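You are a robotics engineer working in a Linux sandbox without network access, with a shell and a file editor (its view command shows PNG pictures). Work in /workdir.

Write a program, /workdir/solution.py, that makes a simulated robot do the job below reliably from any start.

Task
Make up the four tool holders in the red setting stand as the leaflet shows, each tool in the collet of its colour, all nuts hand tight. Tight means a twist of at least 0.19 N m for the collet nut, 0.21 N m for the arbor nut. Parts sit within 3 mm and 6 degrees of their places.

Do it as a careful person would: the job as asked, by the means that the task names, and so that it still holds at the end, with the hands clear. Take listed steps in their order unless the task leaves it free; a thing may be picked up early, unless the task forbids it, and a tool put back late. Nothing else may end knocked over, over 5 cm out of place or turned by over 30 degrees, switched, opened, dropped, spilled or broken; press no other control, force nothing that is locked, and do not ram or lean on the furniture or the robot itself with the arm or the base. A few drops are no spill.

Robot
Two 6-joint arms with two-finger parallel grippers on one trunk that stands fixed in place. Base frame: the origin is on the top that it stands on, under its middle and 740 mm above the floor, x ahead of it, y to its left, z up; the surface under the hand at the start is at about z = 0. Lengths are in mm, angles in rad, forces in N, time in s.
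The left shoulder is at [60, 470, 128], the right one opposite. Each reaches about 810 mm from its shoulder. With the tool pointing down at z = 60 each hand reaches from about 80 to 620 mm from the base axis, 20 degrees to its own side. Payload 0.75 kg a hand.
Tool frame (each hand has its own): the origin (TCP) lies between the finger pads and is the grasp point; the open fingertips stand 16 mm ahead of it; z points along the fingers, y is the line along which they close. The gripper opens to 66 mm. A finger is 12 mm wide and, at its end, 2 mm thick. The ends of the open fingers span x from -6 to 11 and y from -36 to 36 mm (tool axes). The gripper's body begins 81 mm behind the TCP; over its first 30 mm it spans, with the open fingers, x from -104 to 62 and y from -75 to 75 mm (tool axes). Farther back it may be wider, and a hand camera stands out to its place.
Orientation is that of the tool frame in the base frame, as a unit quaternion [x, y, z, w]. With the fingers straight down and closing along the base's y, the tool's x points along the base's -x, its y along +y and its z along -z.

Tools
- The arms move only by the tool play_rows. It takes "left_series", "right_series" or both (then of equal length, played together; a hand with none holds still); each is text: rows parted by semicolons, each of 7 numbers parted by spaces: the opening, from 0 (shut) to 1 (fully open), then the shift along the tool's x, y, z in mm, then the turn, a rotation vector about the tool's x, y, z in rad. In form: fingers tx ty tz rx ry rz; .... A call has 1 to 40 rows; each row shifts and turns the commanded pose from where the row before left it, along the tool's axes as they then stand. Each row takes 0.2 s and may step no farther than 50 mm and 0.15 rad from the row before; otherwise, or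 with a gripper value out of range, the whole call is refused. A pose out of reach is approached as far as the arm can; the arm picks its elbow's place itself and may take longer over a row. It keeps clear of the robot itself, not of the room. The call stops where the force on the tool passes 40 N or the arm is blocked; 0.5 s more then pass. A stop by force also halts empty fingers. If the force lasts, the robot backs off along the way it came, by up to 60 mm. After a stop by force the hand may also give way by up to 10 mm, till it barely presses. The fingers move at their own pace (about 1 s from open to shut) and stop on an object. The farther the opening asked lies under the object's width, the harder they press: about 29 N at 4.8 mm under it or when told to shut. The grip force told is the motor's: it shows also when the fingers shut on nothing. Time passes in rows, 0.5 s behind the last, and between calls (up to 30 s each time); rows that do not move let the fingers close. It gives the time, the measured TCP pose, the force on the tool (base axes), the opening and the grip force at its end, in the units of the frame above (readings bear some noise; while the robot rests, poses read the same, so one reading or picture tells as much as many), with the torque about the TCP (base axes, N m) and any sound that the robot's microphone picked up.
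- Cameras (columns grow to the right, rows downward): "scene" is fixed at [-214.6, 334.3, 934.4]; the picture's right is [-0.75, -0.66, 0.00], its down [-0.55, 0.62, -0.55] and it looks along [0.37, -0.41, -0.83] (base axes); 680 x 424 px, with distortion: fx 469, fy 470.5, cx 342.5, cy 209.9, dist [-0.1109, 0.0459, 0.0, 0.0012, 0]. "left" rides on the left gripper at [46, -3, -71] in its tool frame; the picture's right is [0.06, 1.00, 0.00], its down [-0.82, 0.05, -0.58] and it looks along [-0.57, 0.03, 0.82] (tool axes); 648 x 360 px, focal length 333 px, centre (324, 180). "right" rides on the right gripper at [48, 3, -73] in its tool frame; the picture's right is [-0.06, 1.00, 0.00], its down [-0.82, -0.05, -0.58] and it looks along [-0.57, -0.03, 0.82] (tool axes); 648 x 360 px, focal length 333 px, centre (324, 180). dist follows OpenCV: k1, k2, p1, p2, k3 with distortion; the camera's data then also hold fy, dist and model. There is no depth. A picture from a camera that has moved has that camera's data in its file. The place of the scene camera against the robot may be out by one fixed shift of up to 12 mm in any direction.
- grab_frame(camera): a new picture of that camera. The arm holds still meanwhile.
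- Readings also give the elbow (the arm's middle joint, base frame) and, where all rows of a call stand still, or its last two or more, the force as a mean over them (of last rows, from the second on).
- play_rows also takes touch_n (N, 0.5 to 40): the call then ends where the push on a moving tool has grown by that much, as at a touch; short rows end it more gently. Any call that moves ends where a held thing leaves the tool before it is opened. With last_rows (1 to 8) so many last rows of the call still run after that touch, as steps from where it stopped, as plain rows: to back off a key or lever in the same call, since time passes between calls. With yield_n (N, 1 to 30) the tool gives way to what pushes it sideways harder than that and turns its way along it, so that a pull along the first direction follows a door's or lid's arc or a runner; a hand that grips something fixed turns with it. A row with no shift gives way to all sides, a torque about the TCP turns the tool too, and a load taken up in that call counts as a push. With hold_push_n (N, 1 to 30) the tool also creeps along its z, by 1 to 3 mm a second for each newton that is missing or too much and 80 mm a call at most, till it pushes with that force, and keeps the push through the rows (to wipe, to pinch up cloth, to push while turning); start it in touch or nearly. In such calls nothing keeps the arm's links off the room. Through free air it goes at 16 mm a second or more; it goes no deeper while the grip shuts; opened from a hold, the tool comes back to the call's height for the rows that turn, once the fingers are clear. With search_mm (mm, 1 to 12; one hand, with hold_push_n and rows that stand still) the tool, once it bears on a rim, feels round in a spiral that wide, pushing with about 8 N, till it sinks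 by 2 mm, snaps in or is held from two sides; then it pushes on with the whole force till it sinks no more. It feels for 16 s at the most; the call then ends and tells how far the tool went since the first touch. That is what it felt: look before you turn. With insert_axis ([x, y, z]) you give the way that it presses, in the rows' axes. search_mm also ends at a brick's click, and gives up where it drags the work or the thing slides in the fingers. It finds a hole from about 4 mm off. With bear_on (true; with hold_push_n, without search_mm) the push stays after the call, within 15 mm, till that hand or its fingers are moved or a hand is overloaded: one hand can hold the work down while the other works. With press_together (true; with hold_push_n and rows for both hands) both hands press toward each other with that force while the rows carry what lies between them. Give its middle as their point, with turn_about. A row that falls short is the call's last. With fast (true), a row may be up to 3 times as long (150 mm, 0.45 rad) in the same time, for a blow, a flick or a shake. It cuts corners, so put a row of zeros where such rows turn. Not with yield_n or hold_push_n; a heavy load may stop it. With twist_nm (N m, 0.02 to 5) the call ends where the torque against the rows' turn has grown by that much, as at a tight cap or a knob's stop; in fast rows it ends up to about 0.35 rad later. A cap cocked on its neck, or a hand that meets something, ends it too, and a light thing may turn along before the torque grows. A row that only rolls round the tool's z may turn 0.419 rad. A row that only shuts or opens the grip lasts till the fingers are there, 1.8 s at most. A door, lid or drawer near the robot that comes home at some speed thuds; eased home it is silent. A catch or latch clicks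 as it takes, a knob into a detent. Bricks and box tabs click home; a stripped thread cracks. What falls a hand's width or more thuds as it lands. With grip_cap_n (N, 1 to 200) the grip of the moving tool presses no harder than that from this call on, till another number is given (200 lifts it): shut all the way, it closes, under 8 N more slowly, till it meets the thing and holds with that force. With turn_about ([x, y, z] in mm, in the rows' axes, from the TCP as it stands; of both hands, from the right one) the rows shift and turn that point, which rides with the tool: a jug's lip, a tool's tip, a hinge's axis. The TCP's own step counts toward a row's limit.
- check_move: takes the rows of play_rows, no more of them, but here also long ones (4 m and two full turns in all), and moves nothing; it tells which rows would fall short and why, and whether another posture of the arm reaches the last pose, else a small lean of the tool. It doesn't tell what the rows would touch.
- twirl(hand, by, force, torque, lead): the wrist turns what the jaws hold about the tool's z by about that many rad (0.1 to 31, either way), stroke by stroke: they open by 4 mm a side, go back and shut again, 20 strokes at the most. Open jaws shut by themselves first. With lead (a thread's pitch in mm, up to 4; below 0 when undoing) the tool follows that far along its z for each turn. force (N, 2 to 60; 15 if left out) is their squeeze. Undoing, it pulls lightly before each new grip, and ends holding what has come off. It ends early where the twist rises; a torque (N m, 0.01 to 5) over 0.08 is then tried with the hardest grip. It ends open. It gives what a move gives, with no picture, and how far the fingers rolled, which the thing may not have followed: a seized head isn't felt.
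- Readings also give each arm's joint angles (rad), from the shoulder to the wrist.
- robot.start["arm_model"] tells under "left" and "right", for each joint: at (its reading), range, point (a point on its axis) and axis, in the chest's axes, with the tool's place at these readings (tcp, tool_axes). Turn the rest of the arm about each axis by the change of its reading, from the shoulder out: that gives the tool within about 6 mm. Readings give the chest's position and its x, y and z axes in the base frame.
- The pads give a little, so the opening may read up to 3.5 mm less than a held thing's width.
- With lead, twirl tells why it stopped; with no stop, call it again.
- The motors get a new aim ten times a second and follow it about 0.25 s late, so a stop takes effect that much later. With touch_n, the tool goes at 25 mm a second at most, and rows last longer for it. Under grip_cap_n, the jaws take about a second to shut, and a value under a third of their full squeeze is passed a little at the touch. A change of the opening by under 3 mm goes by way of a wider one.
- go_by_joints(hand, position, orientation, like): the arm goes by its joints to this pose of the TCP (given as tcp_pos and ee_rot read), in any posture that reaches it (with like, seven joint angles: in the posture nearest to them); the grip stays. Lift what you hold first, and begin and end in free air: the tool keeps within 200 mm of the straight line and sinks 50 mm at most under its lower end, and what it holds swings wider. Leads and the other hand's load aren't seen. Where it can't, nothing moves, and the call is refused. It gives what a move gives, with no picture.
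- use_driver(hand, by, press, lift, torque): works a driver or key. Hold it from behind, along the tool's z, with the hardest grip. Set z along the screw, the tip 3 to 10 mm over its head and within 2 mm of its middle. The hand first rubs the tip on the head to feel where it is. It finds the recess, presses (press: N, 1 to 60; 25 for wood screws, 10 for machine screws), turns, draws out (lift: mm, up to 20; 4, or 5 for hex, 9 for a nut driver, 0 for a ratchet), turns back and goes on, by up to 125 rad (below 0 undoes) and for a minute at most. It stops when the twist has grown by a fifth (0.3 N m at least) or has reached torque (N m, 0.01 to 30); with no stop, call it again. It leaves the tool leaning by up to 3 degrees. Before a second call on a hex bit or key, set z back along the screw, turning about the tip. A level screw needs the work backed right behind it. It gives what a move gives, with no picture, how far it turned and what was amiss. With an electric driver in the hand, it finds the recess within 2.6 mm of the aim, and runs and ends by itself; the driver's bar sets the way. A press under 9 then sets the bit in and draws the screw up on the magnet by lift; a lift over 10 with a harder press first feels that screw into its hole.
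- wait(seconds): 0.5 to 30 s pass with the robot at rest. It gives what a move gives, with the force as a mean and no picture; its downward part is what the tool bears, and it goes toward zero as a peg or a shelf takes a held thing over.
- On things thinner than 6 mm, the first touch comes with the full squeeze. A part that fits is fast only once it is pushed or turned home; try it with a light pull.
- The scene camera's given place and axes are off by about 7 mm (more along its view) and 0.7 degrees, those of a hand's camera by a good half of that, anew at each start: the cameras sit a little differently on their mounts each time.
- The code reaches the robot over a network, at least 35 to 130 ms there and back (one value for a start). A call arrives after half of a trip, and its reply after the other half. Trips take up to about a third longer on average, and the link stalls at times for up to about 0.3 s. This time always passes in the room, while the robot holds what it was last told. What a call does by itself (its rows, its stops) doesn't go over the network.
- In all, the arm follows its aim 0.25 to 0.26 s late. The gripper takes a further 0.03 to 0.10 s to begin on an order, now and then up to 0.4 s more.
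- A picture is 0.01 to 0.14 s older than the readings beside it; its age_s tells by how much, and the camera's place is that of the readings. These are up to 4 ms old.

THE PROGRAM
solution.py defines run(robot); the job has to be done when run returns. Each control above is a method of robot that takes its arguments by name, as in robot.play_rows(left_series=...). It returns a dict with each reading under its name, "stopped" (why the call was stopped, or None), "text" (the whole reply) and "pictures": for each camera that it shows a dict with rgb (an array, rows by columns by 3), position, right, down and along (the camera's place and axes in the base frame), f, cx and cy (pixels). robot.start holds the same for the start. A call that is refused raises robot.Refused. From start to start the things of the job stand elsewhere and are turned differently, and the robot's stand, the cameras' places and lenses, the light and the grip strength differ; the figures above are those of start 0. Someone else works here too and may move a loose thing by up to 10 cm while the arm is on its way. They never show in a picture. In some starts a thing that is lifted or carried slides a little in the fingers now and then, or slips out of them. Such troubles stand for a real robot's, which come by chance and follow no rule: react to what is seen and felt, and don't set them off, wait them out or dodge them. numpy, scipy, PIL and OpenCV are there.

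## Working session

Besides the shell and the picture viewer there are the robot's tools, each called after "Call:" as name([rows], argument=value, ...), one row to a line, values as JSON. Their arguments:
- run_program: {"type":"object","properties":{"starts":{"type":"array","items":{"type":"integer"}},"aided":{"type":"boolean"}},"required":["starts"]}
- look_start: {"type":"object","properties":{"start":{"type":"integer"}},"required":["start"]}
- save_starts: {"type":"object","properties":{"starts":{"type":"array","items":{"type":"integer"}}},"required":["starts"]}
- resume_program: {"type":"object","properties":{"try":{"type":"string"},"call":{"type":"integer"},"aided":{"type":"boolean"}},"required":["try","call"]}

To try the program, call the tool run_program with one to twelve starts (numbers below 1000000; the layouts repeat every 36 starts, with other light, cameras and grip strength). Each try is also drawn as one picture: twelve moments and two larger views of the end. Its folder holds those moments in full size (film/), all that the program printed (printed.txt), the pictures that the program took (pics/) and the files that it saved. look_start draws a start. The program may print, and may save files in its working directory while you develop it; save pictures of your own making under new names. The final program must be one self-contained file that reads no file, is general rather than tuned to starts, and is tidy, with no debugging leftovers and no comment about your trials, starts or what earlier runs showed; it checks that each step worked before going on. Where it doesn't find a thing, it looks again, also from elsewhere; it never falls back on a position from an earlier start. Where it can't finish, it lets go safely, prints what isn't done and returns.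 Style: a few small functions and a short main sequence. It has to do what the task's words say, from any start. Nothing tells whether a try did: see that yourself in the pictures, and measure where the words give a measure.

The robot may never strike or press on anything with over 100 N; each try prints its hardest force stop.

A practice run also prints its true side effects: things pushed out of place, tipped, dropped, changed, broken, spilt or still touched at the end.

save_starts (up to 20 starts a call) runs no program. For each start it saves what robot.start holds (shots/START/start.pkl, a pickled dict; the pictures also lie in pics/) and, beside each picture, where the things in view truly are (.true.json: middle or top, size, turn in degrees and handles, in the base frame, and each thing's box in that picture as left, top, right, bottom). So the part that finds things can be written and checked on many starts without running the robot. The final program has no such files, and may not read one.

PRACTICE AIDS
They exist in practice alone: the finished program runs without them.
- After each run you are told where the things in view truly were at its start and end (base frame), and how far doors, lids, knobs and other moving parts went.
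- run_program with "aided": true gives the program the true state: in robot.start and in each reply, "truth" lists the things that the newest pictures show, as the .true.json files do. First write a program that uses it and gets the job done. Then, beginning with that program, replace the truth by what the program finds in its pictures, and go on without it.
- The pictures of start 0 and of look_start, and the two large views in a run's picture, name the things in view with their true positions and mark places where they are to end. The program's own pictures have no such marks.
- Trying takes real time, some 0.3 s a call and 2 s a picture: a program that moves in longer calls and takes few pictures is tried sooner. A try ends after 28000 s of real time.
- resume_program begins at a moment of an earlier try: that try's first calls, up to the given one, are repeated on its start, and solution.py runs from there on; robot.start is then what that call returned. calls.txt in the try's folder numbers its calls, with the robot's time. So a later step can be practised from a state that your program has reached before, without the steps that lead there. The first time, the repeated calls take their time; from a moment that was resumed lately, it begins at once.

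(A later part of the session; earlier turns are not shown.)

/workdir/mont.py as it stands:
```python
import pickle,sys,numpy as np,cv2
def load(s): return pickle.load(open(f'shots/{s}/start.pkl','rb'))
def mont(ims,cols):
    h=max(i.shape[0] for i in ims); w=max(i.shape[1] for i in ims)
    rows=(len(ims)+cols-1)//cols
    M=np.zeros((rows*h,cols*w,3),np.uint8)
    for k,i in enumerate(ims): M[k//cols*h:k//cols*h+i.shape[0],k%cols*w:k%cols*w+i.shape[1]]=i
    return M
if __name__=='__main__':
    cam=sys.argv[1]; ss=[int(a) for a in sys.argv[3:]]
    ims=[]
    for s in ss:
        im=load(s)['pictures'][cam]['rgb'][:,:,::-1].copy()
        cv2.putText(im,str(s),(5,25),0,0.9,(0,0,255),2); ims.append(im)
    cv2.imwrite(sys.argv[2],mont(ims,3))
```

Call:
run_program(starts=[49,50,51,52,53,54,55,56,57,58], aided=true)

```text
start 49: the program ran to its end; ended at 1611 s after 1543 calls; force stops 0; side effects: none; picture: runs/031_start49/film.png
truly, at the start (base frame, mm): collet chuck middle [192.0, 109.0, 21.0], turned 38.0 degrees; yellow collet middle [414.0, 16.0, 17.0], turned -2.0 degrees; drill middle [453.0, -367.0, 56.0], turned -90.0 degrees; collet chuck middle [214.0, 234.0, 22.0], turned -121.0 degrees; blue collet middle [176.0, -291.0, 17.0], turned 60.0 degrees; reamer middle [453.0, -223.0, 58.0], turned -90.0 degrees; collet chuck middle [399.0, 251.0, 22.0], turned 41.0 degrees; green collet middle [108.0, -174.0, 17.0], turned 144.0 degrees; end mill middle [453.0, -295.0, 50.0], turned -90.0 degrees; brush arbor middle [426.0, 381.0, 22.0], turned -82.0 degrees; spacer sleeve middle [250.0, -195.0, 32.0], turned -90.0 degrees; deburring brush middle [250.0, -265.0, 31.0], turned -90.0 degrees; brush washer middle [250.0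, -338.0, 29.0], turned -90.0 degrees; collet nut middle [333.0, -223.0, 35.0], turned -90.0 degrees; collet nut middle [333.0, -295.0, 35.0], turned -90.0 degrees; collet nut middle [353.0, -362.0, 35.0], turned -121.0 degrees
truly, at the end (base frame, mm): collet chuck middle [295.0, 73.0, 77.0], turned -91.0 degrees; yellow collet middle [295.0, 157.0, 135.0], turned -1.0 degrees; drill middle [296.0, 157.0, 166.0], turned -173.0 degrees; collet chuck middle [295.0, -12.0, 77.0], turned -91.0 degrees; blue collet middle [295.0, 72.0, 135.0], turned 87.0 degrees; reamer middle [295.0, 72.0, 168.0], turned -54.0 degrees; collet chuck middle [295.0, 157.0, 77.0], turned -91.0 degrees; green collet middle [295.0, -13.0, 135.0], turned 119.0 degrees; end mill middle [295.0, -12.0, 160.0], turned -61.0 degrees; brush arbor middle [295.0, -98.0, 91.0], turned 89.0 degrees; spacer sleeve middle [295.0, -97.0, 126.0], turned -136.0 degrees; deburring brush middle [295.0, -97.0, 141.0], turned -76.0 degrees; brush washer middle [295.0, -97.0, 152.0], turned -78.0 degrees; collet nut middle [295.0, 157.0, 142.0], turned -166.0 degrees; collet nut middle [295.0, 73.0, 142.0], turned 149.0 degrees; collet nut middle [295.0, -12.0, 142.0], turned 75.0 degrees
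Starting over: the left arm was stopped on its way
All four holders are made up.

start 50: the program ran to its end; ended at 1736 s after 1642 calls; force stops 0; side effects: none; picture: runs/031_start50/film.png
truly, at the start (base frame, mm): collet chuck middle [172.0, 172.0, 22.0], turned -172.0 degrees; yellow collet middle [366.0, 140.0, 17.0], turned 82.0 degrees; drill middle [412.0, -304.0, 56.0], turned -85.0 degrees; collet chuck middle [347.0, 524.0, 22.0], turned 80.0 degrees; blue collet middle [618.0, -168.0, 17.0], turned 46.0 degrees; reamer middle [399.0, -161.0, 58.0], turned -85.0 degrees; collet chuck middle [460.0, 566.0, 22.0], turned 20.0 degrees; green collet middle [146.0, -159.0, 17.0], turned 79.0 degrees; end mill middle [406.0, -232.0, 50.0], turned -85.0 degrees; brush arbor middle [324.0, 443.0, 22.0], turned 117.0 degrees; spacer sleeve middle [220.0, -160.0, 32.0], turned -2.0 degrees; deburring brush middle [201.0, -221.0, 31.0], turned -85.0 degrees; brush washer middle [208.0, -294.0, 29.0], turned -85.0 degrees; collet nut middle [279.0, -151.0, 35.0], turned 179.0 degrees; collet nut middle [286.0, -243.0, 35.0], turned -85.0 degrees; collet nut middle [293.0, -315.0, 35.0], turned -85.0 degrees
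truly, at the end (base frame, mm): collet chuck middle [295.0, 87.0, 77.0], turned 89.0 degrees; drill middle [294.0, 257.0, 166.0], turned 122.0 degrees; collet chuck middle [295.0, 257.0, 77.0], turned -91.0 degrees; blue collet middle [295.0, 172.0, 135.0], turned 10.0 degrees; reamer middle [295.0, 173.0, 168.0], turned 177.0 degrees; collet chuck middle [295.0, 172.0, 77.0], turned -91.0 degrees; green collet middle [295.0, 87.0, 135.0], turned 143.0 degrees; end mill middle [294.0, 87.0, 160.0], turned 142.0 degrees; brush arbor middle [295.0, 3.0, 91.0], turned -91.0 degrees; spacer sleeve middle [295.0, 2.0, 126.0], turned -5.0 degrees; deburring brush middle [295.0, 3.0, 141.0], turned -83.0 degrees; brush washer middle [295.0, 3.0, 152.0], turned -74.0 degrees; collet nut middle [295.0, 87.0, 142.0], turned -28.0 degrees; collet nut middle [295.0, 257.0, 142.0], turned 123.0 degrees; collet nut middle [295.0, 172.0, 142.0], turned 132.0 degrees; arbor nut middle [295.0, 3.0, 164.0], turned 99.0 degrees
Starting over: the arbor has slipped out
Starting over: the left hand was stopped
Starting over: the left arm was stopped on its way
All four holders are made up.

start 51: the program ran to its end; ended at 1663 s after 1563 calls; force stops 0; side effects: none; picture: runs/031_start51/film.png
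truly, at the start (base frame, mm): collet chuck middle [396.0, 278.0, 22.0], turned 101.0 degrees; yellow collet middle [402.0, -322.0, 17.0], turned 40.0 degrees; drill middle [453.0, -567.0, 56.0], turned -90.0 degrees; collet chuck middle [295.0, 259.0, 22.0], turned -26.0 degrees; blue collet middle [390.0, -243.0, 17.0], turned -19.0 degrees; reamer middle [453.0, -423.0, 58.0], turned -90.0 degrees; collet chuck middle [173.0, -175.0, 22.0], turned -119.0 degrees; green collet middle [175.0, -615.0, 17.0], turned 11.0 degrees; end mill middle [453.0, -495.0, 50.0], turned -90.0 degrees; brush arbor middle [240.0, 67.0, 22.0], turned 127.0 degrees; spacer sleeve middle [250.0, -395.0, 32.0], turned -90.0 degrees; deburring brush middle [250.0, -465.0, 31.0], turned -90.0 degrees; brush washer middle [250.0, -538.0, 29.0], turned -90.0 degrees; collet nut middle [333.0, -423.0, 35.0], turned -90.0 degrees; collet nut middle [333.0, -495.0, 35.0], turned -90.0 degrees; collet nut middle [363.0, -556.0, 35.0], turned 96.0 degrees
truly, at the end (base frame, mm): collet chuck middle [295.0, -43.0, 77.0], turned -91.0 degrees; yellow collet middle [295.0, -43.0, 135.0], turned 59.0 degrees; drill middle [295.0, -42.0, 166.0], turned -9.0 degrees; collet chuck middle [295.0, -128.0, 77.0], turned -91.0 degrees; blue collet middle [295.0, -128.0, 135.0], turned -1.0 degrees; reamer middle [295.0, -128.0, 168.0], turned -54.0 degrees; collet chuck middle [295.0, -213.0, 77.0], turned -91.0 degrees; green collet middle [295.0, -213.0, 135.0], turned -19.0 degrees; end mill middle [295.0, -213.0, 160.0], turned -34.0 degrees; brush arbor middle [295.0, -298.0, 91.0], turned 89.0 degrees; spacer sleeve middle [295.0, -298.0, 126.0], turned 28.0 degrees; deburring brush middle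 [295.0, -298.0, 141.0], turned -55.0 degrees; brush washer middle [295.0, -298.0, 152.0], turned -40.0 degrees; collet nut middle [295.0, -128.0, 142.0], turned 81.0 degrees; collet nut middle [295.0, -213.0, 142.0], turned 102.0 degrees; collet nut middle [295.0, -43.0, 142.0], turned -7.0 degrees
Starting over: the left arm was stopped on its way
Starting over: the right hand was stopped
Starting over: the arbor cannot be given as it is held
Starting over: the end mill was not where it had been
All four holders are made up.

start 52: the program ran to its end; ended at 1417 s after 1435 calls; force stops 0; side effects: none; picture: runs/031_start52/film.png
truly, at the start (base frame, mm): collet chuck middle [246.0, 248.0, 22.0], turned -60.0 degrees; yellow collet middle [199.0, -242.0, 17.0], turned 3.0 degrees; drill middle [468.0, -492.0, 56.0], turned -82.0 degrees; collet chuck middle [343.0, 410.0, 22.0], turned 38.0 degrees; blue collet middle [90.0, -283.0, 17.0], turned 158.0 degrees; reamer middle [448.0, -349.0, 58.0], turned -82.0 degrees; collet chuck middle [391.0, 38.0, 22.0], turned 138.0 degrees; green collet middle [412.0, -108.0, 17.0], turned -133.0 degrees; end mill middle [458.0, -421.0, 50.0], turned -82.0 degrees; brush arbor middle [474.0, 353.0, 22.0], turned -40.0 degrees; spacer sleeve middle [270.0, -346.0, 32.0], turned -57.0 degrees; deburring brush middle [263.0, -421.0, 31.0], turned 53.0 degrees; brush washer middle [263.0, -492.0, 29.0], turned -82.0 degrees; collet nut middle [329.0, -366.0, 35.0], turned -82.0 degrees; collet nut middle [340.0, -438.0, 35.0], turned -82.0 degrees; collet nut middle [413.0, -454.0, 35.0], turned -115.0 degrees
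truly, at the end (base frame, mm): collet chuck middle [295.0, 58.0, 77.0], turned 89.0 degrees; yellow collet middle [295.0, 58.0, 135.0], turned 10.0 degrees; drill middle [295.0, 58.0, 166.0], turned -12.0 degrees; collet chuck middle [295.0, -112.0, 77.0], turned 89.0 degrees; blue collet middle [295.0, -28.0, 135.0], turned 133.0 degrees; reamer middle [295.0, -28.0, 168.0], turned -77.0 degrees; collet chuck middle [295.0, -28.0, 77.0], turned 89.0 degrees; green collet middle [294.0, -112.0, 135.0], turned -124.0 degrees; end mill middle [294.0, -112.0, 160.0], turned 34.0 degrees; brush arbor middle [295.0, -197.0, 91.0], turned -91.0 degrees; spacer sleeve middle [295.0, -197.0, 126.0], turned -37.0 degrees; deburring brush middle [295.0, -197.0, 141.0], turned 87.0 degrees; brush washer middle [295.0, -197.0, 152.0], turned -26.0 degrees; collet nut middle [295.0, -112.0, 142.0], turned 69.0 degrees; collet nut middle [295.0, 58.0, 142.0], turned 105.0 degrees; collet nut middle [295.0, -28.0, 142.0], turned 109.0 degrees
All four holders are made up.

start 53: the program ran to its end; ended at 1324 s after 1346 calls; force stops 0; side effects: none; picture: runs/031_start53/film.png
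truly, at the start (base frame, mm): collet chuck middle [131.0, 285.0, 22.0], turned -98.0 degrees; yellow collet middle [333.0, -611.0, 17.0], turned 176.0 degrees; drill middle [421.0, -488.0, 56.0], turned -91.0 degrees; collet chuck middle [437.0, 231.0, 22.0], turned -96.0 degrees; blue collet middle [179.0, -585.0, 17.0], turned 140.0 degrees; reamer middle [423.0, -344.0, 58.0], turned -91.0 degrees; collet chuck middle [416.0, -24.0, 22.0], turned 168.0 degrees; green collet middle [413.0, -120.0, 17.0], turned 171.0 degrees; end mill middle [422.0, -416.0, 50.0], turned -91.0 degrees; brush arbor middle [162.0, 41.0, 22.0], turned 55.0 degrees; spacer sleeve middle [220.0, -313.0, 32.0], turned -91.0 degrees; deburring brush middle [220.0, -383.0, 31.0], turned -91.0 degrees; brush washer middle [219.0, -456.0, 29.0], turned -91.0 degrees; collet nut middle [303.0, -342.0, 35.0], turned -91.0 degrees; collet nut middle [343.0, -410.0, 35.0], turned -15.0 degrees; collet nut middle [301.0, -486.0, 35.0], turned -91.0 degrees
truly, at the end (base frame, mm): collet chuck middle [295.0, 57.0, 77.0], turned -91.0 degrees; yellow collet middle [295.0, 57.0, 135.0], turned -89.0 degrees; drill middle [295.0, 57.0, 166.0], turned -29.0 degrees; collet chuck middle [295.0, -28.0, 77.0], turned -91.0 degrees; blue collet middle [295.0, -28.0, 135.0], turned -130.0 degrees; reamer middle [295.0, -28.0, 168.0], turned -52.0 degrees; collet chuck middle [295.0, -113.0, 77.0], turned 89.0 degrees; green collet middle [296.0, -113.0, 135.0], turned 178.0 degrees; end mill middle [296.0, -113.0, 160.0], turned -49.0 degrees; brush arbor middle [295.0, -198.0, 91.0], turned -91.0 degrees; spacer sleeve middle [295.0, -198.0, 126.0], turned -47.0 degrees; deburring brush middle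 [295.0, -198.0, 141.0], turned -62.0 degrees; brush washer middle [295.0, -198.0, 152.0], turned -56.0 degrees; collet nut middle [295.0, 57.0, 142.0], turned 81.0 degrees; collet nut middle [295.0, -113.0, 142.0], turned 157.0 degrees; collet nut middle [295.0, -28.0, 142.0], turned 132.0 degrees
Starting over: the brush was not where it had been
All four holders are made up.

start 54: the program ran to its end; ended at 1384 s after 1379 calls; force stops 0; side effects: none; picture: runs/031_start54/film.png
truly, at the start (base frame, mm): collet chuck middle [169.0, 302.0, 22.0], turned -70.0 degrees; yellow collet middle [367.0, -558.0, 17.0], turned 43.0 degrees; drill middle [435.0, -432.0, 56.0], turned -89.0 degrees; collet chuck middle [384.0, 259.0, 22.0], turned -80.0 degrees; blue collet middle [176.0, -135.0, 17.0], turned 142.0 degrees; reamer middle [432.0, -288.0, 58.0], turned -89.0 degrees; collet chuck middle [209.0, -32.0, 22.0], turned 4.0 degrees; green collet middle [399.0, -151.0, 17.0], turned -7.0 degrees; end mill middle [433.0, -360.0, 50.0], turned -89.0 degrees; brush arbor middle [168.0, 125.0, 22.0], turned -117.0 degrees; spacer sleeve middle [390.0, -286.0, 32.0], turned -111.0 degrees; deburring brush middle [230.0, -333.0, 31.0], turned -89.0 degrees; brush washer middle [318.0, -379.0, 29.0], turned -23.0 degrees; collet nut middle [388.0, -396.0, 35.0], turned -160.0 degrees; collet nut middle [326.0, -307.0, 35.0], turned -60.0 degrees; collet nut middle [318.0, -453.0, 35.0], turned -119.0 degrees
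truly, at the end (base frame, mm): collet chuck middle [295.0, 108.0, 77.0], turned -91.0 degrees; yellow collet middle [295.0, 108.0, 135.0], turned 119.0 degrees; drill middle [295.0, 108.0, 166.0], turned -176.0 degrees; collet chuck middle [295.0, 22.0, 77.0], turned -91.0 degrees; reamer middle [295.0, 23.0, 168.0], turned -39.0 degrees; collet chuck middle [295.0, -63.0, 77.0], turned -91.0 degrees; green collet middle [296.0, -63.0, 135.0], turned 59.0 degrees; end mill middle [296.0, -62.0, 160.0], turned -47.0 degrees; brush arbor middle [295.0, -148.0, 91.0], turned -91.0 degrees; spacer sleeve middle [295.0, -148.0, 126.0], turned -87.0 degrees; deburring brush middle [295.0, -148.0, 141.0], turned -78.0 degrees; brush washer middle [295.0, -148.0, 152.0], turned 4.0 degrees; collet nut middle [295.0, 22.0, 142.0], turned -34.0 degrees; collet nut middle [295.0, 108.0, 142.0], turned 137.0 degrees; collet nut middle [295.0, -63.0, 142.0], turned -11.0 degrees; arbor nut middle [295.0, -148.0, 164.0], turned -33.0 degrees
All four holders are made up.

start 55: the program ran to its end; ended at 1581 s after 1535 calls; force stops 0; side effects: none; picture: runs/031_start55/film.png
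truly, at the start (base frame, mm): collet chuck middle [121.0, 257.0, 22.0], turned -47.0 degrees; yellow collet middle [50.0, -163.0, 17.0], turned 125.0 degrees; drill middle [426.0, -434.0, 56.0], turned -84.0 degrees; collet chuck middle [404.0, 386.0, 22.0], turned -92.0 degrees; blue collet middle [326.0, -209.0, 17.0], turned -130.0 degrees; reamer middle [411.0, -291.0, 58.0], turned -84.0 degrees; collet chuck middle [142.0, -13.0, 22.0], turned 142.0 degrees; green collet middle [595.0, -275.0, 17.0], turned -38.0 degrees; end mill middle [418.0, -363.0, 50.0], turned -84.0 degrees; brush arbor middle [409.0, 267.0, 22.0], turned 122.0 degrees; spacer sleeve middle [206.0, -284.0, 32.0], turned -84.0 degrees; deburring brush middle [213.0, -354.0, 31.0], turned -84.0 degrees; brush washer middle [221.0, -426.0, 29.0], turned -84.0 degrees; collet nut middle [363.0, -313.0, 35.0], turned -173.0 degrees; collet nut middle [299.0, -375.0, 35.0], turned -84.0 degrees; collet nut middle [306.0, -447.0, 35.0], turned -84.0 degrees
truly, at the end (base frame, mm): collet chuck middle [245.0, -63.0, 77.0], turned 89.0 degrees; yellow collet middle [245.0, 108.0, 135.0], turned 119.0 degrees; drill middle [245.0, 108.0, 166.0], turned 147.0 degrees; collet chuck middle [245.0, 107.0, 77.0], turned 89.0 degrees; reamer middle [245.0, 22.0, 168.0], turned -43.0 degrees; collet chuck middle [245.0, 22.0, 77.0], turned -91.0 degrees; green collet middle [245.0, -63.0, 135.0], turned 38.0 degrees; end mill middle [245.0, -63.0, 160.0], turned -36.0 degrees; brush arbor middle [245.0, -148.0, 91.0], turned 89.0 degrees; deburring brush middle [245.0, -148.0, 141.0], turned -65.0 degrees; brush washer middle [245.0, -148.0, 152.0], turned -75.0 degrees; collet nut middle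 [245.0, -63.0, 142.0], turned -8.0 degrees; collet nut middle [245.0, 22.0, 142.0], turned 111.0 degrees; collet nut middle [245.0, 107.0, 142.0], turned -132.0 degrees; arbor nut middle [245.0, -148.0, 164.0], turned 145.0 degrees; holder carrier middle [293.0, 342.0, 40.0], turned -90.0 degrees
Starting over: the fingers missed the green collet
All four holders are made up.

start 56: the program ran to its end; ended at 1405 s after 1427 calls; force stops 0; side effects: none; picture: runs/031_start56/film.png
truly, at the start (base frame, mm): collet chuck middle [191.0, 170.0, 23.0], turned -14.0 degrees; yellow collet middle [343.0, -31.0, 17.0], turned 32.0 degrees; drill middle [429.0, -452.0, 56.0], turned -91.0 degrees; collet chuck middle [252.0, 406.0, 22.0], turned -81.0 degrees; blue collet middle [245.0, -551.0, 17.0], turned 37.0 degrees; reamer middle [432.0, -308.0, 58.0], turned -91.0 degrees; collet chuck middle [94.0, 176.0, 22.0], turned -50.0 degrees; green collet middle [37.0, -172.0, 17.0], turned 63.0 degrees; end mill middle [430.0, -380.0, 50.0], turned -91.0 degrees; brush arbor middle [348.0, 121.0, 22.0], turned -157.0 degrees; spacer sleeve middle [392.0, -342.0, 32.0], turned 70.0 degrees; deburring brush middle [228.0, -345.0, 31.0], turned -91.0 degrees; brush washer middle [226.0, -418.0, 29.0], turned -91.0 degrees; collet nut middle [312.0, -305.0, 35.0], turned -91.0 degrees; collet nut middle [298.0, -384.0, 35.0], turned -34.0 degrees; collet nut middle [372.0, -431.0, 35.0], turned 24.0 degrees
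truly, at the end (base frame, mm): collet chuck middle [245.0, -63.0, 77.0], turned -91.0 degrees; yellow collet middle [245.0, 108.0, 135.0], turned -1.0 degrees; drill middle [245.0, 108.0, 166.0], turned 172.0 degrees; collet chuck middle [245.0, 107.0, 77.0], turned 89.0 degrees; reamer middle [245.0, 22.0, 168.0], turned -42.0 degrees; collet chuck middle [245.0, 22.0, 77.0], turned 89.0 degrees; green collet middle [245.0, -63.0, 135.0], turned 69.0 degrees; end mill middle [245.0, -63.0, 160.0], turned -42.0 degrees; brush arbor middle [245.0, -147.0, 91.0], turned -91.0 degrees; spacer sleeve middle [245.0, -148.0, 126.0], turned 105.0 degrees; deburring brush middle [245.0, -147.0, 141.0], turned -72.0 degrees; brush washer middle [245.0, -147.0, 152.0], turned -72.0 degrees; collet nut middle [245.0, -63.0, 142.0], turned 72.0 degrees; collet nut middle [245.0, 22.0, 142.0], turned 159.0 degrees; collet nut middle [245.0, 107.0, 142.0], turned -23.0 degrees; arbor nut middle [245.0, -147.0, 164.0], turned 130.0 degrees
All four holders are made up.

start 57: the program ran to its end; ended at 1764 s after 1786 calls; force stops 4, the hardest at 51 N; side effects: none; picture: runs/031_start57/film.png
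truly, at the start (base frame, mm): collet chuck middle [380.0, 17.0, 22.0], turned 20.0 degrees; yellow collet middle [576.0, -389.0, 17.0], turned 98.0 degrees; drill middle [453.0, -367.0, 56.0], turned -90.0 degrees; collet chuck middle [243.0, 426.0, 23.0], turned -108.0 degrees; blue collet middle [518.0, -435.0, 17.0], turned 58.0 degrees; reamer middle [453.0, -223.0, 58.0], turned -90.0 degrees; collet chuck middle [315.0, 237.0, 22.0], turned 9.0 degrees; green collet middle [543.0, -310.0, 17.0], turned -39.0 degrees; end mill middle [453.0, -295.0, 50.0], turned -90.0 degrees; brush arbor middle [398.0, 444.0, 22.0], turned -1.0 degrees; spacer sleeve middle [250.0, -195.0, 32.0], turned -90.0 degrees; deburring brush middle [250.0, -265.0, 31.0], turned -90.0 degrees; brush washer middle [396.0, -341.0, 29.0], turned 140.0 degrees; collet nut middle [355.0, -219.0, 35.0], turned 169.0 degrees; collet nut middle [333.0, -295.0, 35.0], turned -90.0 degrees; collet nut middle [333.0, -367.0, 35.0], turned -90.0 degrees
truly, at the end (base frame, mm): collet chuck middle [295.0, -13.0, 77.0], turned 89.0 degrees; yellow collet middle [295.0, 157.0, 135.0], turned 55.0 degrees; drill middle [295.0, 157.0, 166.0], turned 173.0 degrees; collet chuck middle [295.0, 73.0, 77.0], turned 89.0 degrees; blue collet middle [295.0, 73.0, 135.0], turned 83.0 degrees; reamer middle [295.0, 73.0, 168.0], turned -69.0 degrees; collet chuck middle [295.0, 157.0, 77.0], turned 89.0 degrees; end mill middle [295.0, -13.0, 160.0], turned -54.0 degrees; brush arbor middle [295.0, -98.0, 91.0], turned 89.0 degrees; spacer sleeve middle [295.0, -98.0, 126.0], turned 37.0 degrees; deburring brush middle [295.0, -98.0, 141.0], turned -77.0 degrees; brush washer middle [295.0, -98.0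, 152.0], turned 174.0 degrees; collet nut middle [295.0, 73.0, 142.0], turned 25.0 degrees; collet nut middle [295.0, -13.0, 142.0], turned 104.0 degrees; collet nut middle [295.0, 157.0, 142.0], turned 163.0 degrees; arbor nut middle [295.0, -98.0, 164.0], turned 95.0 degrees
Starting over: the left hand was stopped
Starting over: the left hand was stopped
Starting over: the left hand was stopped
Starting over: the left hand was stopped
All four holders are made up.

start 58: the program ran to its end; ended at 1933 s after 1755 calls; force stops 1, the hardest at 60 N; side effects: none; picture: runs/031_start58/film.png
truly, at the start (base frame, mm): collet chuck middle [216.0, 455.0, 22.0], turned 9.0 degrees; yellow collet middle [373.0, -468.0, 17.0], turned -98.0 degrees; drill middle [451.0, -354.0, 56.0], turned -88.0 degrees; collet chuck middle [300.0, 261.0, 22.0], turned -161.0 degrees; blue collet middle [552.0, -170.0, 17.0], turned 96.0 degrees; reamer middle [445.0, -210.0, 58.0], turned -88.0 degrees; collet chuck middle [395.0, 64.0, 22.0], turned -45.0 degrees; green collet middle [531.0, -422.0, 17.0], turned -139.0 degrees; end mill middle [448.0, -282.0, 50.0], turned -88.0 degrees; brush arbor middle [390.0, 464.0, 22.0], turned -4.0 degrees; spacer sleeve middle [241.0, -190.0, 32.0], turned -88.0 degrees; deburring brush middle [247.0, -250.0, 31.0], turned 0.0 degrees; brush washer middle [251.0, -389.0, 29.0], turned 151.0 degrees; collet nut middle [339.0, -246.0, 35.0], turned 3.0 degrees; collet nut middle [395.0, -181.0, 35.0], turned 96.0 degrees; collet nut middle [331.0, -359.0, 35.0], turned -88.0 degrees
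truly, at the end (base frame, mm): collet chuck middle [295.0, 158.0, 77.0], turned 89.0 degrees; yellow collet middle [295.0, 158.0, 135.0], turned 151.0 degrees; drill middle [295.0, 158.0, 166.0], turned -175.0 degrees; collet chuck middle [295.0, 73.0, 77.0], turned 89.0 degrees; reamer middle [294.0, 73.0, 168.0], turned -66.0 degrees; collet chuck middle [295.0, -12.0, 77.0], turned -91.0 degrees; end mill middle [295.0, -12.0, 160.0], turned -51.0 degrees; brush arbor middle [295.0, -97.0, 91.0], turned 89.0 degrees; spacer sleeve middle [295.0, -98.0, 126.0], turned 29.0 degrees; deburring brush middle [295.0, -97.0, 141.0], turned 50.0 degrees; brush washer middle [295.0, -98.0, 152.0], turned -175.0 degrees; collet nut middle [295.0, 73.0, 142.0], turned -24.0 degrees; collet nut middle [295.0, 158.0, 142.0], turned -172.0 degrees; collet nut middle [295.0, -12.0, 142.0], turned 180.0 degrees; arbor nut middle [295.0, -97.0, 164.0], turned 90.0 degrees; holder carrier middle [294.0, 364.0, 40.0], turned -74.0 degrees
Starting over: the left hand was stopped
Starting over: the left hand was stopped
Starting over: the right arm was stopped on its way
Starting over: the right hand was stopped
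All four holders are made up.
```

```bash
cd /workdir && cp -r src tmp/src_031 && python summ.py 031 2>&1 | cut -c1-220 | head -70
```

```text
031_start49 done 17 1610.8 c1543 p152  cpu 139 rss 399 BAD ['TRUE arbor nut [251.0, -397.0, 89.0] yaw -90.0 tilt 1'] {'the left arm was stopped on its way': 1, 'felt in': 1} tw [0.57, 0.52, 0.55, 0.47]
031_start50 done 17 1736.1 c1642 p174  cpu 181 rss 401   {'the arbor has slipped out': 1, 'left the tool': 3, 'SEARCH': 3, 'not in': 1, 'the left hand was stopped': 1, 'the left arm was stopped on its way': 1} tw [0.5, 0
031_start51 done 17 1662.5 c1563 p176  cpu 208 rss 405   {'SEARCH': 5, 'left the tool': 2, 'the left arm was stopped on its way': 1, 'the right hand was stopped': 1, 'the arbor cannot be given as it is held': 1, 'the end
031_start52 done 17 1416.6 c1435 p150  cpu 162 rss 405   {'SEARCH': 2} tw [0.56, 0.52, 0.54, 0.45]
031_start53 done 17 1324.3 c1346 p143  cpu 140 rss 411   {'SEARCH': 1, 'the brush was not where it had been': 1} tw [0.55, 0.5, 0.48, 0.6]
031_start54 done 17 1384.1 c1379 p137  cpu 160 rss 406   {'SEARCH': 1} tw [0.62, 0.43, 0.52, 0.45]
031_start55 done 17 1580.8 c1535 p166  cpu 164 rss 395   {'felt in': 1, 'the fingers missed the green collet': 1, 'SEARCH': 1} tw [0.6, 0.5, 0.58, 0.46]
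031_start56 done 17 1404.7 c1427 p149  cpu 141 rss 416   {} tw [0.52, 0.51, 0.5, 0.46]
031_start57 done 17 1763.5 c1786 p176  cpu 191 rss 401   {'the left hand was stopped': 4, 'SEARCH': 2, 'felt in': 3} tw [0.47, 0.62, 0.4, 0.45]
031_start58 done 17 1932.7 c1755 p192  cpu 244 rss 400   {'SEARCH': 4, 'the left hand was stopped': 2, 'left the tool': 3, 'the right arm was stopped on its way': 1, 'the right hand was stopped': 1} tw [0.54, 0.46, 0.59,
```

```bash
cd /workdir && cat ctx.sh lg.sh; for s in 49 50 51; do echo "== $s"; ./ctx.sh 031 $s 'TROUBLE' 5 1 230 'settle'; done
```

```text
#!/bin/sh
# ctx.sh RUN START pattern before after [width]
sed 's/ (the readings are from after the stop)//; s/; the commanded pose is now the measured one//; s/  */ /g; s/\[ /[/g; s/ c[0-9]* p[0-9]*\]/]/' runs/$1_start$2/log.txt | grep -v "${7:-CHECK}" | grep -E -B${4:-5} -A${5:-2} "$3" | cut -c1-${6:-200}
#!/bin/sh
# lg.sh RUN START [grep-pattern]
sed -n '/CHECKPOINT/,$p' runs/$1_start$2/log.txt | sed 's/ (the readings are from after the stop)//; s/; the commanded pose is now the measured one//; s/  */ /g; s/\[ /[/g; s/ c[0-9]* p[0-9]*\]/]/' | grep -E "${3:-.}" | cut -c1-${4:-330}
== 49
[500.7] TRUE brush arbor [295.0, -97.0, 145.0] yaw -38.0 tilt 1 [67.0, 222.0]
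[505.9] put at [-0.66 1.62 -1.34]
[505.9] TRUE brush arbor [295.0, -96.0, 107.0] yaw -38.0 tilt 0 [30.0, 184.0]
[507.9] let go [0.47 0.52 1.45]
[516.4] CALL play_rows [] stopped None | left hand out of reach, approached as far as the arm can: row 21 (row 21: the arm can't take that pose from this posture; short by 27.0 mm and 0.035 rad) F[0.3, -0.6, -1.4] T[0.04, -0.04, -
[516.4] TROUBLE the left arm was stopped on its way
[520.4] CALL play_rows [] stopped None | left hand out of reach, approached as far as the arm can: row 3 (row 3: the arm is stretched; short by 5.0 mm and 0.0 rad) F[-0.7, 0.1, -2.0] T[-0.08, -0.06, 0.02] gap 65.9
== 50
[221.8] TRUE brush arbor [324.0, 443.0, 22.0] yaw 117.0 tilt 90 [0.0, 43.0]
[221.8] PLAN arbor cost 10.7 take 6.6 from [324.19 443.53 22.45] to [298.25 2.56 99. ] [0. 0. 1.]
[226.6] look arbor pic [38] match 0.39 [0.2 0.22 -0.02] at [321.32 449.64 22.53] [0.46 -0.89 -0.01]
[226.6] look arbor pic [37, 38] match 0.40 [0.21 0.14 -0.05] at [321.33 449.57 22.48] [0.46 -0.89 -0.01]
[231.6] gripped arbor left h 10 tilt 90 gap 42.6
[233.8] TROUBLE the arbor has slipped out
[234.8] CALL play_rows [] stopped stopped in row 2 (left hand): the held thing left the tool | F[0.7, -0.4, -0.1] T[0.04, 0.02, 0.03] gap 0.3
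--
[391.7] load chuck pic 56 share 0.47 gap 41.2 [-0.33 -1.61 -0.26 0.09 -0.36 -1.95]
[391.7] believed [298.86 87.55 166.15] tilt 1.4
[391.7] TRUE collet chuck [303.0, 89.0, 169.0] yaw -176.0 tilt 10 [103.0, 236.0]
[391.7] target share 0.00 [0. 0. 0.]
[397.9] CALL play_rows [] stopped stopped in row 2 (left hand): the held thing left the tool | F[1.0, -1.4, 1.0] T[0.08, 0.03, -0.01] gap 0.0
[397.9] TROUBLE the left hand was stopped
[402.7] SEARCH chuck
--
[571.5] gripped chuck left h 10 tilt -50 gap 44.0
[573.5] load chuck pic 78 share 0.60 gap 44.0 [0.44 -0.71 0.52 -0.17 0.34 -0.42]
[573.5] believed [351.49 524.27 79.48] tilt 91.6
[573.5] TRUE collet chuck [352.0, 525.0, 79.0] yaw -92.0 tilt 91 [56.0, 101.0]
[582.8] CALL play_rows [] stopped stopped in row 37 (left hand): the held thing left the tool | heard: thud F[4.3, -1.8, -0.6] T[0.08, 0.04, 0.03] gap 0.1
[582.8] TROUBLE the left arm was stopped on its way
[587.4] SEARCH chuck
== 51
[351.7] gripped chuck left h 10 tilt -40 gap 45.4
[353.7] load chuck pic 54 share 0.76 gap 45.4 [0.18 0.4 0.13 0.01 0.46 1.26]
[353.7] believed [400.42 277.9 82.27] tilt 90.6
[353.7] TRUE collet chuck [398.0, 275.0, 82.0] yaw -70.0 tilt 91 [59.0, 105.0]
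[356.8] CALL play_rows [] stopped stopped in row 7 (left hand): the held thing left the tool | F[3.0, -1.0, -0.7] T[0.02, -0.04, -0.08] gap 0.2
[356.8] TROUBLE the left arm was stopped on its way
[361.7] SEARCH chuck
--
[607.1] PLAN arbor cost 17.0 take 11.9 from [244.56 70.29 22.69] to [303.85 -294.88 99. ] [0. 0. 1.]
[612.9] look arbor pic [86] match 0.47 [-0.77 -0.9 -0.42] at [239.76 74.67 22.28] [0.61 -0.79 -0. ]
[612.9] look arbor pic [85, 86] match 0.45 [0.28 -0. -0.37] at [240.79 75.56 22.36] [0.61 -0.79 -0.01]
[617.7] gripped arbor right h 10 tilt -80 gap 45.3
[620.6] CALL play_rows [] stopped stopped in row 6 (right hand): the held thing left the tool | F[0.5, 1.6, -0.1] T[-0.04, 0.06, 0.01] gap 0.0
[620.6] TROUBLE the right hand was stopped
[625.4] SEARCH arbor
--
[664.9] gripped arbor left h 10 tilt 105 gap 46.3
[666.8] wider 0.17 -> 0.48
[666.8] load arbor pic 92 share 0.48 gap 46.2 [0.07 41.46 0.1 -7.08 -0. -4.97]
[666.8] believed [247.14 91.94 92.2 ] tilt 128.3
[666.8] TRUE brush arbor [247.0, 93.0, 78.0] yaw -146.0 tilt 119 [21.0, 135.0]
[666.8] TROUBLE the arbor cannot be given as it is held
[681.0] load arbor pic 93 share 0.62 gap 46.2 [0.01 0.17 0.01 -0.48 0.01 0.74]
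--
[938.9] look end mill pic [128] match 0.00 [6.02 3.38 0.17] at [188.91 -608.58 27.91] [0.44 0.31 0.85]
[938.9] TRUE end mill [453.0, -495.0, 50.0] yaw -90.0 tilt 0 [8.0, 91.0]
[938.9] SEARCH end mill
[957.2] follow up end mill 0.54 [465.37 -488.39 54.92]
[965.5] found end mill 0.45 [463.42 -490.08 49.36] [-0.01 -0. 1. ]
[965.5] TROUBLE the end mill was not where it had been
[975.5] look end mill pic [136] match 0.49 [0.09 -0.03 -0.22] at [463.61 -489.97 7.64] [-0. -0. 1.]
```

```bash
cd /workdir && for s in 57 58; do echo "== $s"; ./ctx.sh 031 $s 'TROUBLE' 6 0 260 'XXX'; done
```

```text
== 57
[506.3] look chuck pic [69] match 0.41 [0.13 -1.26 -0.64] at [320.22 240.03 22.52] [0.99 0.16 -0.01]
[506.3] TRUE collet chuck [315.0, 237.0, 22.0] yaw 9.0 tilt 90 [0.0, 43.0]
[506.3] PLAN chuck cost 26.1 take 16.6 from [313.07 238.84 22.62] to [295.21 160.49 99. ] [0. 0. 1.]
[516.6] look chuck pic [70] match 0.48 [0.9 2.14 -0.02] at [321.13 242.12 22.51] [0.99 0.16 -0.01]
[516.6] look chuck pic [69, 70] match 0.43 [0.36 2.14 -0.02] at [320.58 242.13 22.51] [0.99 0.16 -0.01]
[518.3] CALL play_rows [] stopped stopped in row 2 (left hand): the force on the tool passed its limit at 42 N | F[-0.9, 1.5, -0.3] T[0.02, 0.01, 0.0] gap 57.6
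[518.3] TROUBLE the left hand was stopped
[527.6] look chuck pic [71] match 0.45 [0.15 -1.73 -0.06] at [320.74 240.38 22.46] [0.99 0.16 -0.01]
[527.6] TRUE collet chuck [315.0, 236.0, 22.0] yaw 48.0 tilt 90 [0.0, 43.0]
[527.6] PLAN chuck cost 27.5 take 19.2 from [313.58 239.25 22.54] to [295.21 160.49 99. ] [0. 0. 1.]
[532.5] look chuck pic [72] match 0.40 [1.38 0.88 0.02] at [322.13 241.22 22.47] [0.99 0.15 -0.01]
[532.5] look chuck pic [71, 72] match 0.45 [-0.53 0.18 0.01] at [320.21 240.56 22.47] [0.99 0.16 -0.01]
[534.0] CALL play_rows [] stopped stopped in row 2 (left hand): the force on the tool passed its limit at 44 N | F[-1.2, 1.0, 1.2] T[0.03, 0.05, 0.0] gap 53.8
[534.0] TROUBLE the left hand was stopped
[543.6] look chuck pic [73] match 0.45 [1.32 -0.16 -0.19] at [321.54 240.39 22.33] [0.99 0.15 -0. ]
[543.6] TRUE collet chuck [315.0, 236.0, 22.0] yaw 44.0 tilt 90 [0.0, 43.0]
[543.6] PLAN chuck cost 29.6 take 20.0 from [314.38 239.28 22.36] to [295.21 160.49 99. ] [0. 0. 1.]
[549.1] look chuck pic [74] match 0.50 [-0.61 -0.35 1.07] at [320.91 240.1 23.1 ] [0.99 0.16 -0.04]
[549.1] look chuck pic [73, 74] match 0.46 [0.41 0.05 -0.06] at [321.95 240.43 22.28] [0.99 0.15 -0. ]
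[550.7] CALL play_rows [] stopped stopped in row 2 (left hand): the force on the tool passed its limit at 41 N | F[-1.2, 1.0, 0.1] T[0.0, -0.03, 0.0] gap 57.9
[550.7] TROUBLE the left hand was stopped
--
[605.0] look chuck pic [80] match 0.41 [0.2 -0.54 0.88] at [324.25 237.42 22.85] [0.99 0.17 -0.03]
[605.0] TRUE collet chuck [318.0, 233.0, 22.0] yaw 10.0 tilt 90 [0.0, 43.0]
[605.0] PLAN chuck cost 29.5 take 18.0 from [317.11 236.22 23.07] to [295.21 160.49 99. ] [0. 0. 1.]
[609.8] look chuck pic [81] match 0.39 [1.08 0.79 -0.01] at [325.3 238.37 22.84] [0.98 0.19 -0.03]
[609.8] look chuck pic [80, 81] match 0.39 [0.87 0.21 -0.2 ] at [325.09 237.82 22.7 ] [0.98 0.19 -0.02]
[614.2] CALL play_rows [] stopped stopped in row 2 (left hand): the force on the tool passed its limit at 51 N | F[-0.1, -0.5, 0.5] T[-0.05, 0.01, -0.03] gap 48.8
[614.2] TROUBLE the left hand was stopped
== 58
[507.2] look chuck pic [65] match 0.46 [-0.11 2.31 -0.07] at [219.38 457.79 22.31] [1. 0.01 -0. ]
[507.2] TRUE collet chuck [216.0, 455.0, 22.0] yaw 9.0 tilt 90 [0.0, 43.0]
[507.2] PLAN chuck cost 19.4 take 15.1 from [212.13 457.71 22.33] to [291.75 158.47 99. ] [0. 0. 1.]
[511.8] look chuck pic [66] match 0.51 [0.3 -1.01 -0.18] at [219.68 456.79 22.25] [1. 0.01 0.01]
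[511.8] look chuck pic [65, 66] match 0.48 [0.46 -0.45 -0.1 ] at [219.84 457.33 22.25] [1. 0.01 0. ]
[513.5] CALL play_rows [] stopped stopped in row 2 (left hand): the force on the tool passed its limit at 60 N | F[1.9, 1.2, 5.7] T[-0.23, -0.03, -0.01] gap 52.3
[513.5] TROUBLE the left hand was stopped
--
[642.2] look chuck pic [82] match 0.55 [-2.78 0.34 -0.06] at [290. 160. 91.62] [-0. 0.01 1. ]
[642.2] look chuck pic [81, 82] match 0.51 [-1.73 -0.32 1.81] at [291.1 159.33 93.49] [0. 0.01 1. ]
[646.9] settle 3 [-0.07 -1.06 0.33]
[648.5] settle 1 [-0.31 -0.67 1.27]
[649.5] gripped chuck left h 44 tilt 0 gap 31.8
[651.8] CALL play_rows [] stopped stopped in row 8 (left hand): the held thing left the tool | F[0.5, 0.2, 1.3] T[-0.01, 0.03, 0.0] gap 0.0
[651.8] TROUBLE the left hand was stopped
--
[1011.1] settle 1 [0.67 -0.22 -0.75]
[1012.8] gripped collet nut right h 20 tilt 0 gap 41.6
[1014.8] load collet nut pic 131 share 0.64 gap 41.6 [0.08 0. 0.02 0.12 0.39 1.89]
[1014.8] believed [328.1 -358.36 90.08] tilt 0.1
[1014.8] TRUE collet nut [332.0, -359.0, 91.0] yaw -88.0 tilt 0 [80.0, 102.0]
[1019.1] CALL play_rows [] stopped stopped in row 15 (right hand): the held thing left the tool | F[1.5, 3.5, -0.6] T[-0.01, 0.03, 0.05] gap 0.2
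[1019.1] TROUBLE the right arm was stopped on its way
--
[1057.9] look collet nut pic [137] match 0.61 [0.08 1.85 -0.53] at [335.6 -245.14 23.56] [-0. -0. 1.]
[1057.9] look collet nut pic [136, 137] match 0.57 [0.17 1.18 0.54] at [335.73 -245.83 24.63] [-0. -0. 1.]
[1059.4] settle 1 [0.65 -0.54 0.61]
[1061.0] settle 1 [-0.27 -0.36 0.03]
[1062.8] gripped collet nut right h 20 tilt 0 gap 41.8
[1065.2] CALL play_rows [] stopped stopped in row 6 (right hand): the held thing left the tool | F[-0.2, -0.3, -0.2] T[0.04, -0.03, 0.02] gap 0.3
[1065.2] TROUBLE the right hand was stopped
```

```bash
cd /workdir && cat t62.py | head -30; cat t36.py | head -40; python t62.py 031_start57:69,70,74,81 031_start58:65,66
```

```text
import sys,cv2
from mont import mont
ims=[]
for spec in sys.argv[1:]:
    run,ns=spec.split(':')
    for n in map(int,ns.split(',')):
        im=cv2.imread('runs/%s/v/%03d.png'%(run,n)); cv2.putText(im,'%s %d'%(run[9:],n),(5,25),0,0.8,(0,0,255),2); ims.append(im)
cv2.imwrite('tmp/a.png',mont(ims,3 if len(ims)>4 else 2))
from off import *
import lib,sys
lib.dbg=lambda *a:None
def prep(run):
    cell,views=open_run(run)
    n=int(re.search(r' p(\d+)\] CHECKPOINT',open('runs/%s/log.txt'%run).read())[1]) if run>'012' else len(views)
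    views=[v for v in views[:n] if v.gap>60]; note_fixtures(cell,views); return cell,views
if __name__=='__main__':
  for run in sys.argv[1:]:
    cell,views=prep(run); T=[t for t in true_things(int(run.split('start')[1])%36) if t.name in HOLDERS]
    for name in HOLDERS:
        F=candidates(cell,views,KINDS[name])
        def lab(t):
            d=min([(length(t.centre-o.centre),i) for i,o in enumerate(T)]); o=T[d[1]]; return '%s%d:%.0f'%(o.name[0],d[1],d[0]) if d[0]<40 else 'x'
        print(run,name,*['%.2f(%s)'%(m,lab(t)) for t,m in F[:7]])
def cached(run):
    f='tmp/fix_%s.pkl'%run
    cell,views=open_run(run)
    m=re.search(r' p(\d+)\] CHECKPOINT',open('runs/%s/log.txt'%run).read()); n=int(m[1]) if m and run>'012' else len(views)
    sv=[v for v in views[:n] if v.gap>60]
    if not os.path.exists(f):
        note_fixtures(cell,sv); pickle.dump((cell.board,cell.slabs,[t.pose for t in cell.sockets],[t.pose for t in cell.rack_pots]),open(f,'wb'))
    cell.board,cell.slabs,a,b=pickle.load(open(f,'rb')); cell.sockets=[Thing("socket",socket(6),p) for p in a]; cell.rack_pots=[Thing('rack',RACK_POT,p) for p in b]; cell.surveyed=True
    return cell,sv,views
```

View /workdir/tmp/a.png

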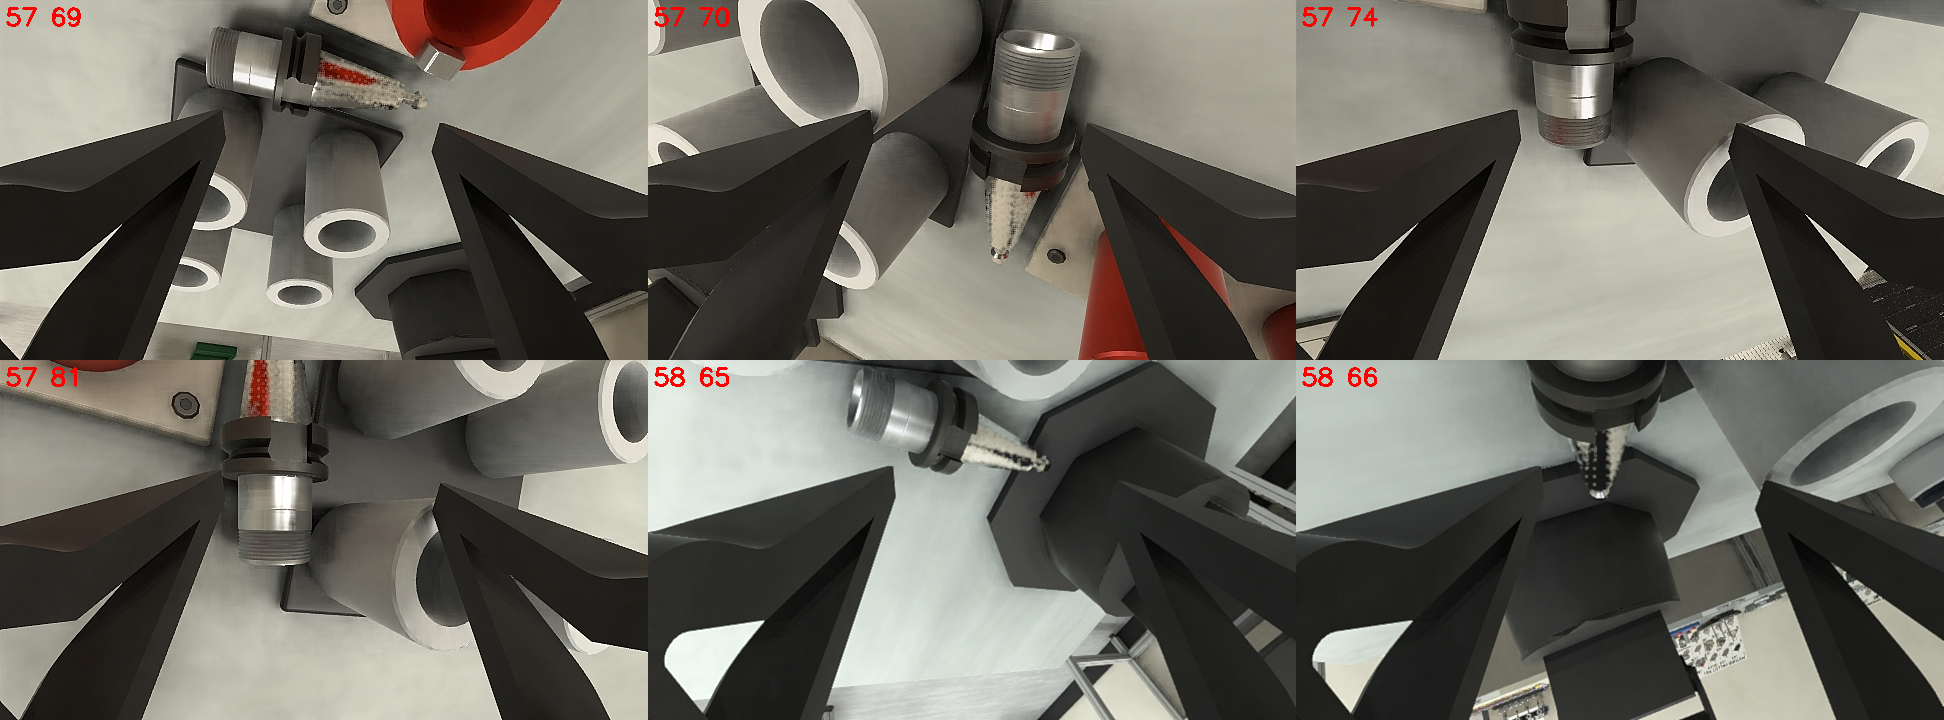

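```bash
cd /workdir && grep -n "opening = OPEN\|OPEN)" src/*.py | cut -c1-170; grep -E "found|follow up|SEARCH|gone" runs/031_start51/log.txt | cut -c1-150 | head -60
```

```text
src/d_arm.py:71:        self.opening = OPEN
src/d_arm.py:216:        self.opening = float(np.clip(opening, 0, OPEN))
src/f_cell.py:114:    return stations[arm_clearance(arm, cell.heights(cautious=True), stations, OPEN) >= 25]
src/f_cell.py:135:        cost += np.where(arm_clearance(arm, cell.heights(cautious=True), joints, OPEN) < 25, np.inf, 0)
src/f_cell.py:150:    arm.opening = OPEN
src/i_plan.py:120:    openings = np.minimum(grip.width + np.array([16, 7]), OPEN)
src/j_work.py:127:    arm.opening = OPEN
src/j_work.py:302:        arm.opening = OPEN
src/j_work.py:377:    arm.release(OPEN)
src/j_work.py:419:    cost += 0 * arm.solve(shift(-130 * UP) @ tools)[:, 0] + 10 * (arm_clearance(arm, cell.heights(), np.nan_to_num(joints), OPEN) < 25)
[ 164.9 c153 p35] found arbor nut 0.66 [ 302.83 -587.48   31.14] [0. 0. 1.]
[ 164.9 c153 p35] found collet nut 0.65 [ 374.59 -553.94   34.85] [-0.  0.  1.]
[ 164.9 c153 p35] found blue collet 0.61 [ 398.89 -238.27   16.81] [ 0. -0.  1.]
[ 164.9 c153 p35] found green collet 0.61 [ 186.56 -613.45   17.06] [-0.  0.  1.]
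[ 164.9 c153 p35] found collet nut 0.58 [ 344.07 -419.77   35.19] [ 0. -0.  1.]
[ 164.9 c153 p35] found yellow collet 0.53 [ 411.66 -318.39   17.26] [-0.  0.  1.]
[ 164.9 c153 p35] found brush 0.51 [ 259.87 -463.31   30.92] [-0. -0.  1.]
[ 164.9 c153 p35] found collet nut 0.48 [ 343.85 -491.18   34.91] [-0. -0.  1.]
[ 164.9 c153 p35] found washer 0.48 [ 261.33 -536.27   28.58] [-0. -0.  1.]
[ 164.9 c153 p35] found spacer 0.45 [ 260.81 -392.71   31.85] [-0. -0.  1.]
[ 164.9 c153 p35] found chuck 0.44 [396.15 281.94  21.63] [-0.2   0.98 -0.  ]
[ 164.9 c153 p35] found chuck 0.41 [ 180.71 -173.     21.98] [-0.47 -0.88 -0.01]
[ 164.9 c153 p35] found drill 0.39 [ 464.48 -563.02   55.47] [-0.    0.01  1.  ]
[ 164.9 c153 p35] found arbor 0.38 [243.17  70.06  21.29] [ 0.61 -0.79 -0.  ]
[ 164.9 c153 p35] found chuck 0.38 [295.36 261.94  22.4 ] [ 0.9  -0.43  0.  ]
[ 215.4 c175 p39] SEARCH reamer
[ 228.5 c186 p41] follow up reamer 0.45 [ 463.45 -419.61   55.  ]
[ 234.5 c194 p43] found reamer 0.46 [ 463.14 -418.59   58.13] [-0.01  0.    1.  ]
[ 234.5 c194 p43] SEARCH end mill
[ 234.5 c194 p43] follow up end mill 0.14 [ 187.65 -611.7    31.01]
[ 248.2 c202 p45] found end mill 0.27 [ 200.95 -599.28   62.88] [0.4  0.34 0.85]
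[ 361.7 c283 p55] SEARCH chuck
[ 370.1 c292 p57] follow up chuck 0.23 [379.46 241.38  24.97]
[ 379.1 c300 p59] found chuck 0.44 [396.39 231.15  21.34] [-0.79  0.61 -0.01]
[ 625.4 c531 p87] SEARCH arbor
[ 635.5 c539 p88] follow up arbor 0.34 [251.54  93.15  22.71]
[ 643.1 c547 p90] found arbor 0.37 [249.26  94.96  23.34] [ 0.39 -0.92  0.  ]
[ 938.9 c879 p129] SEARCH end mill
[ 957.2 c899 p134] follow up end mill 0.54 [ 465.37 -488.39   54.92]
[ 965.5 c907 p136] found end mill 0.45 [ 463.42 -490.08   49.36] [-0.01 -0.    1.  ]
```

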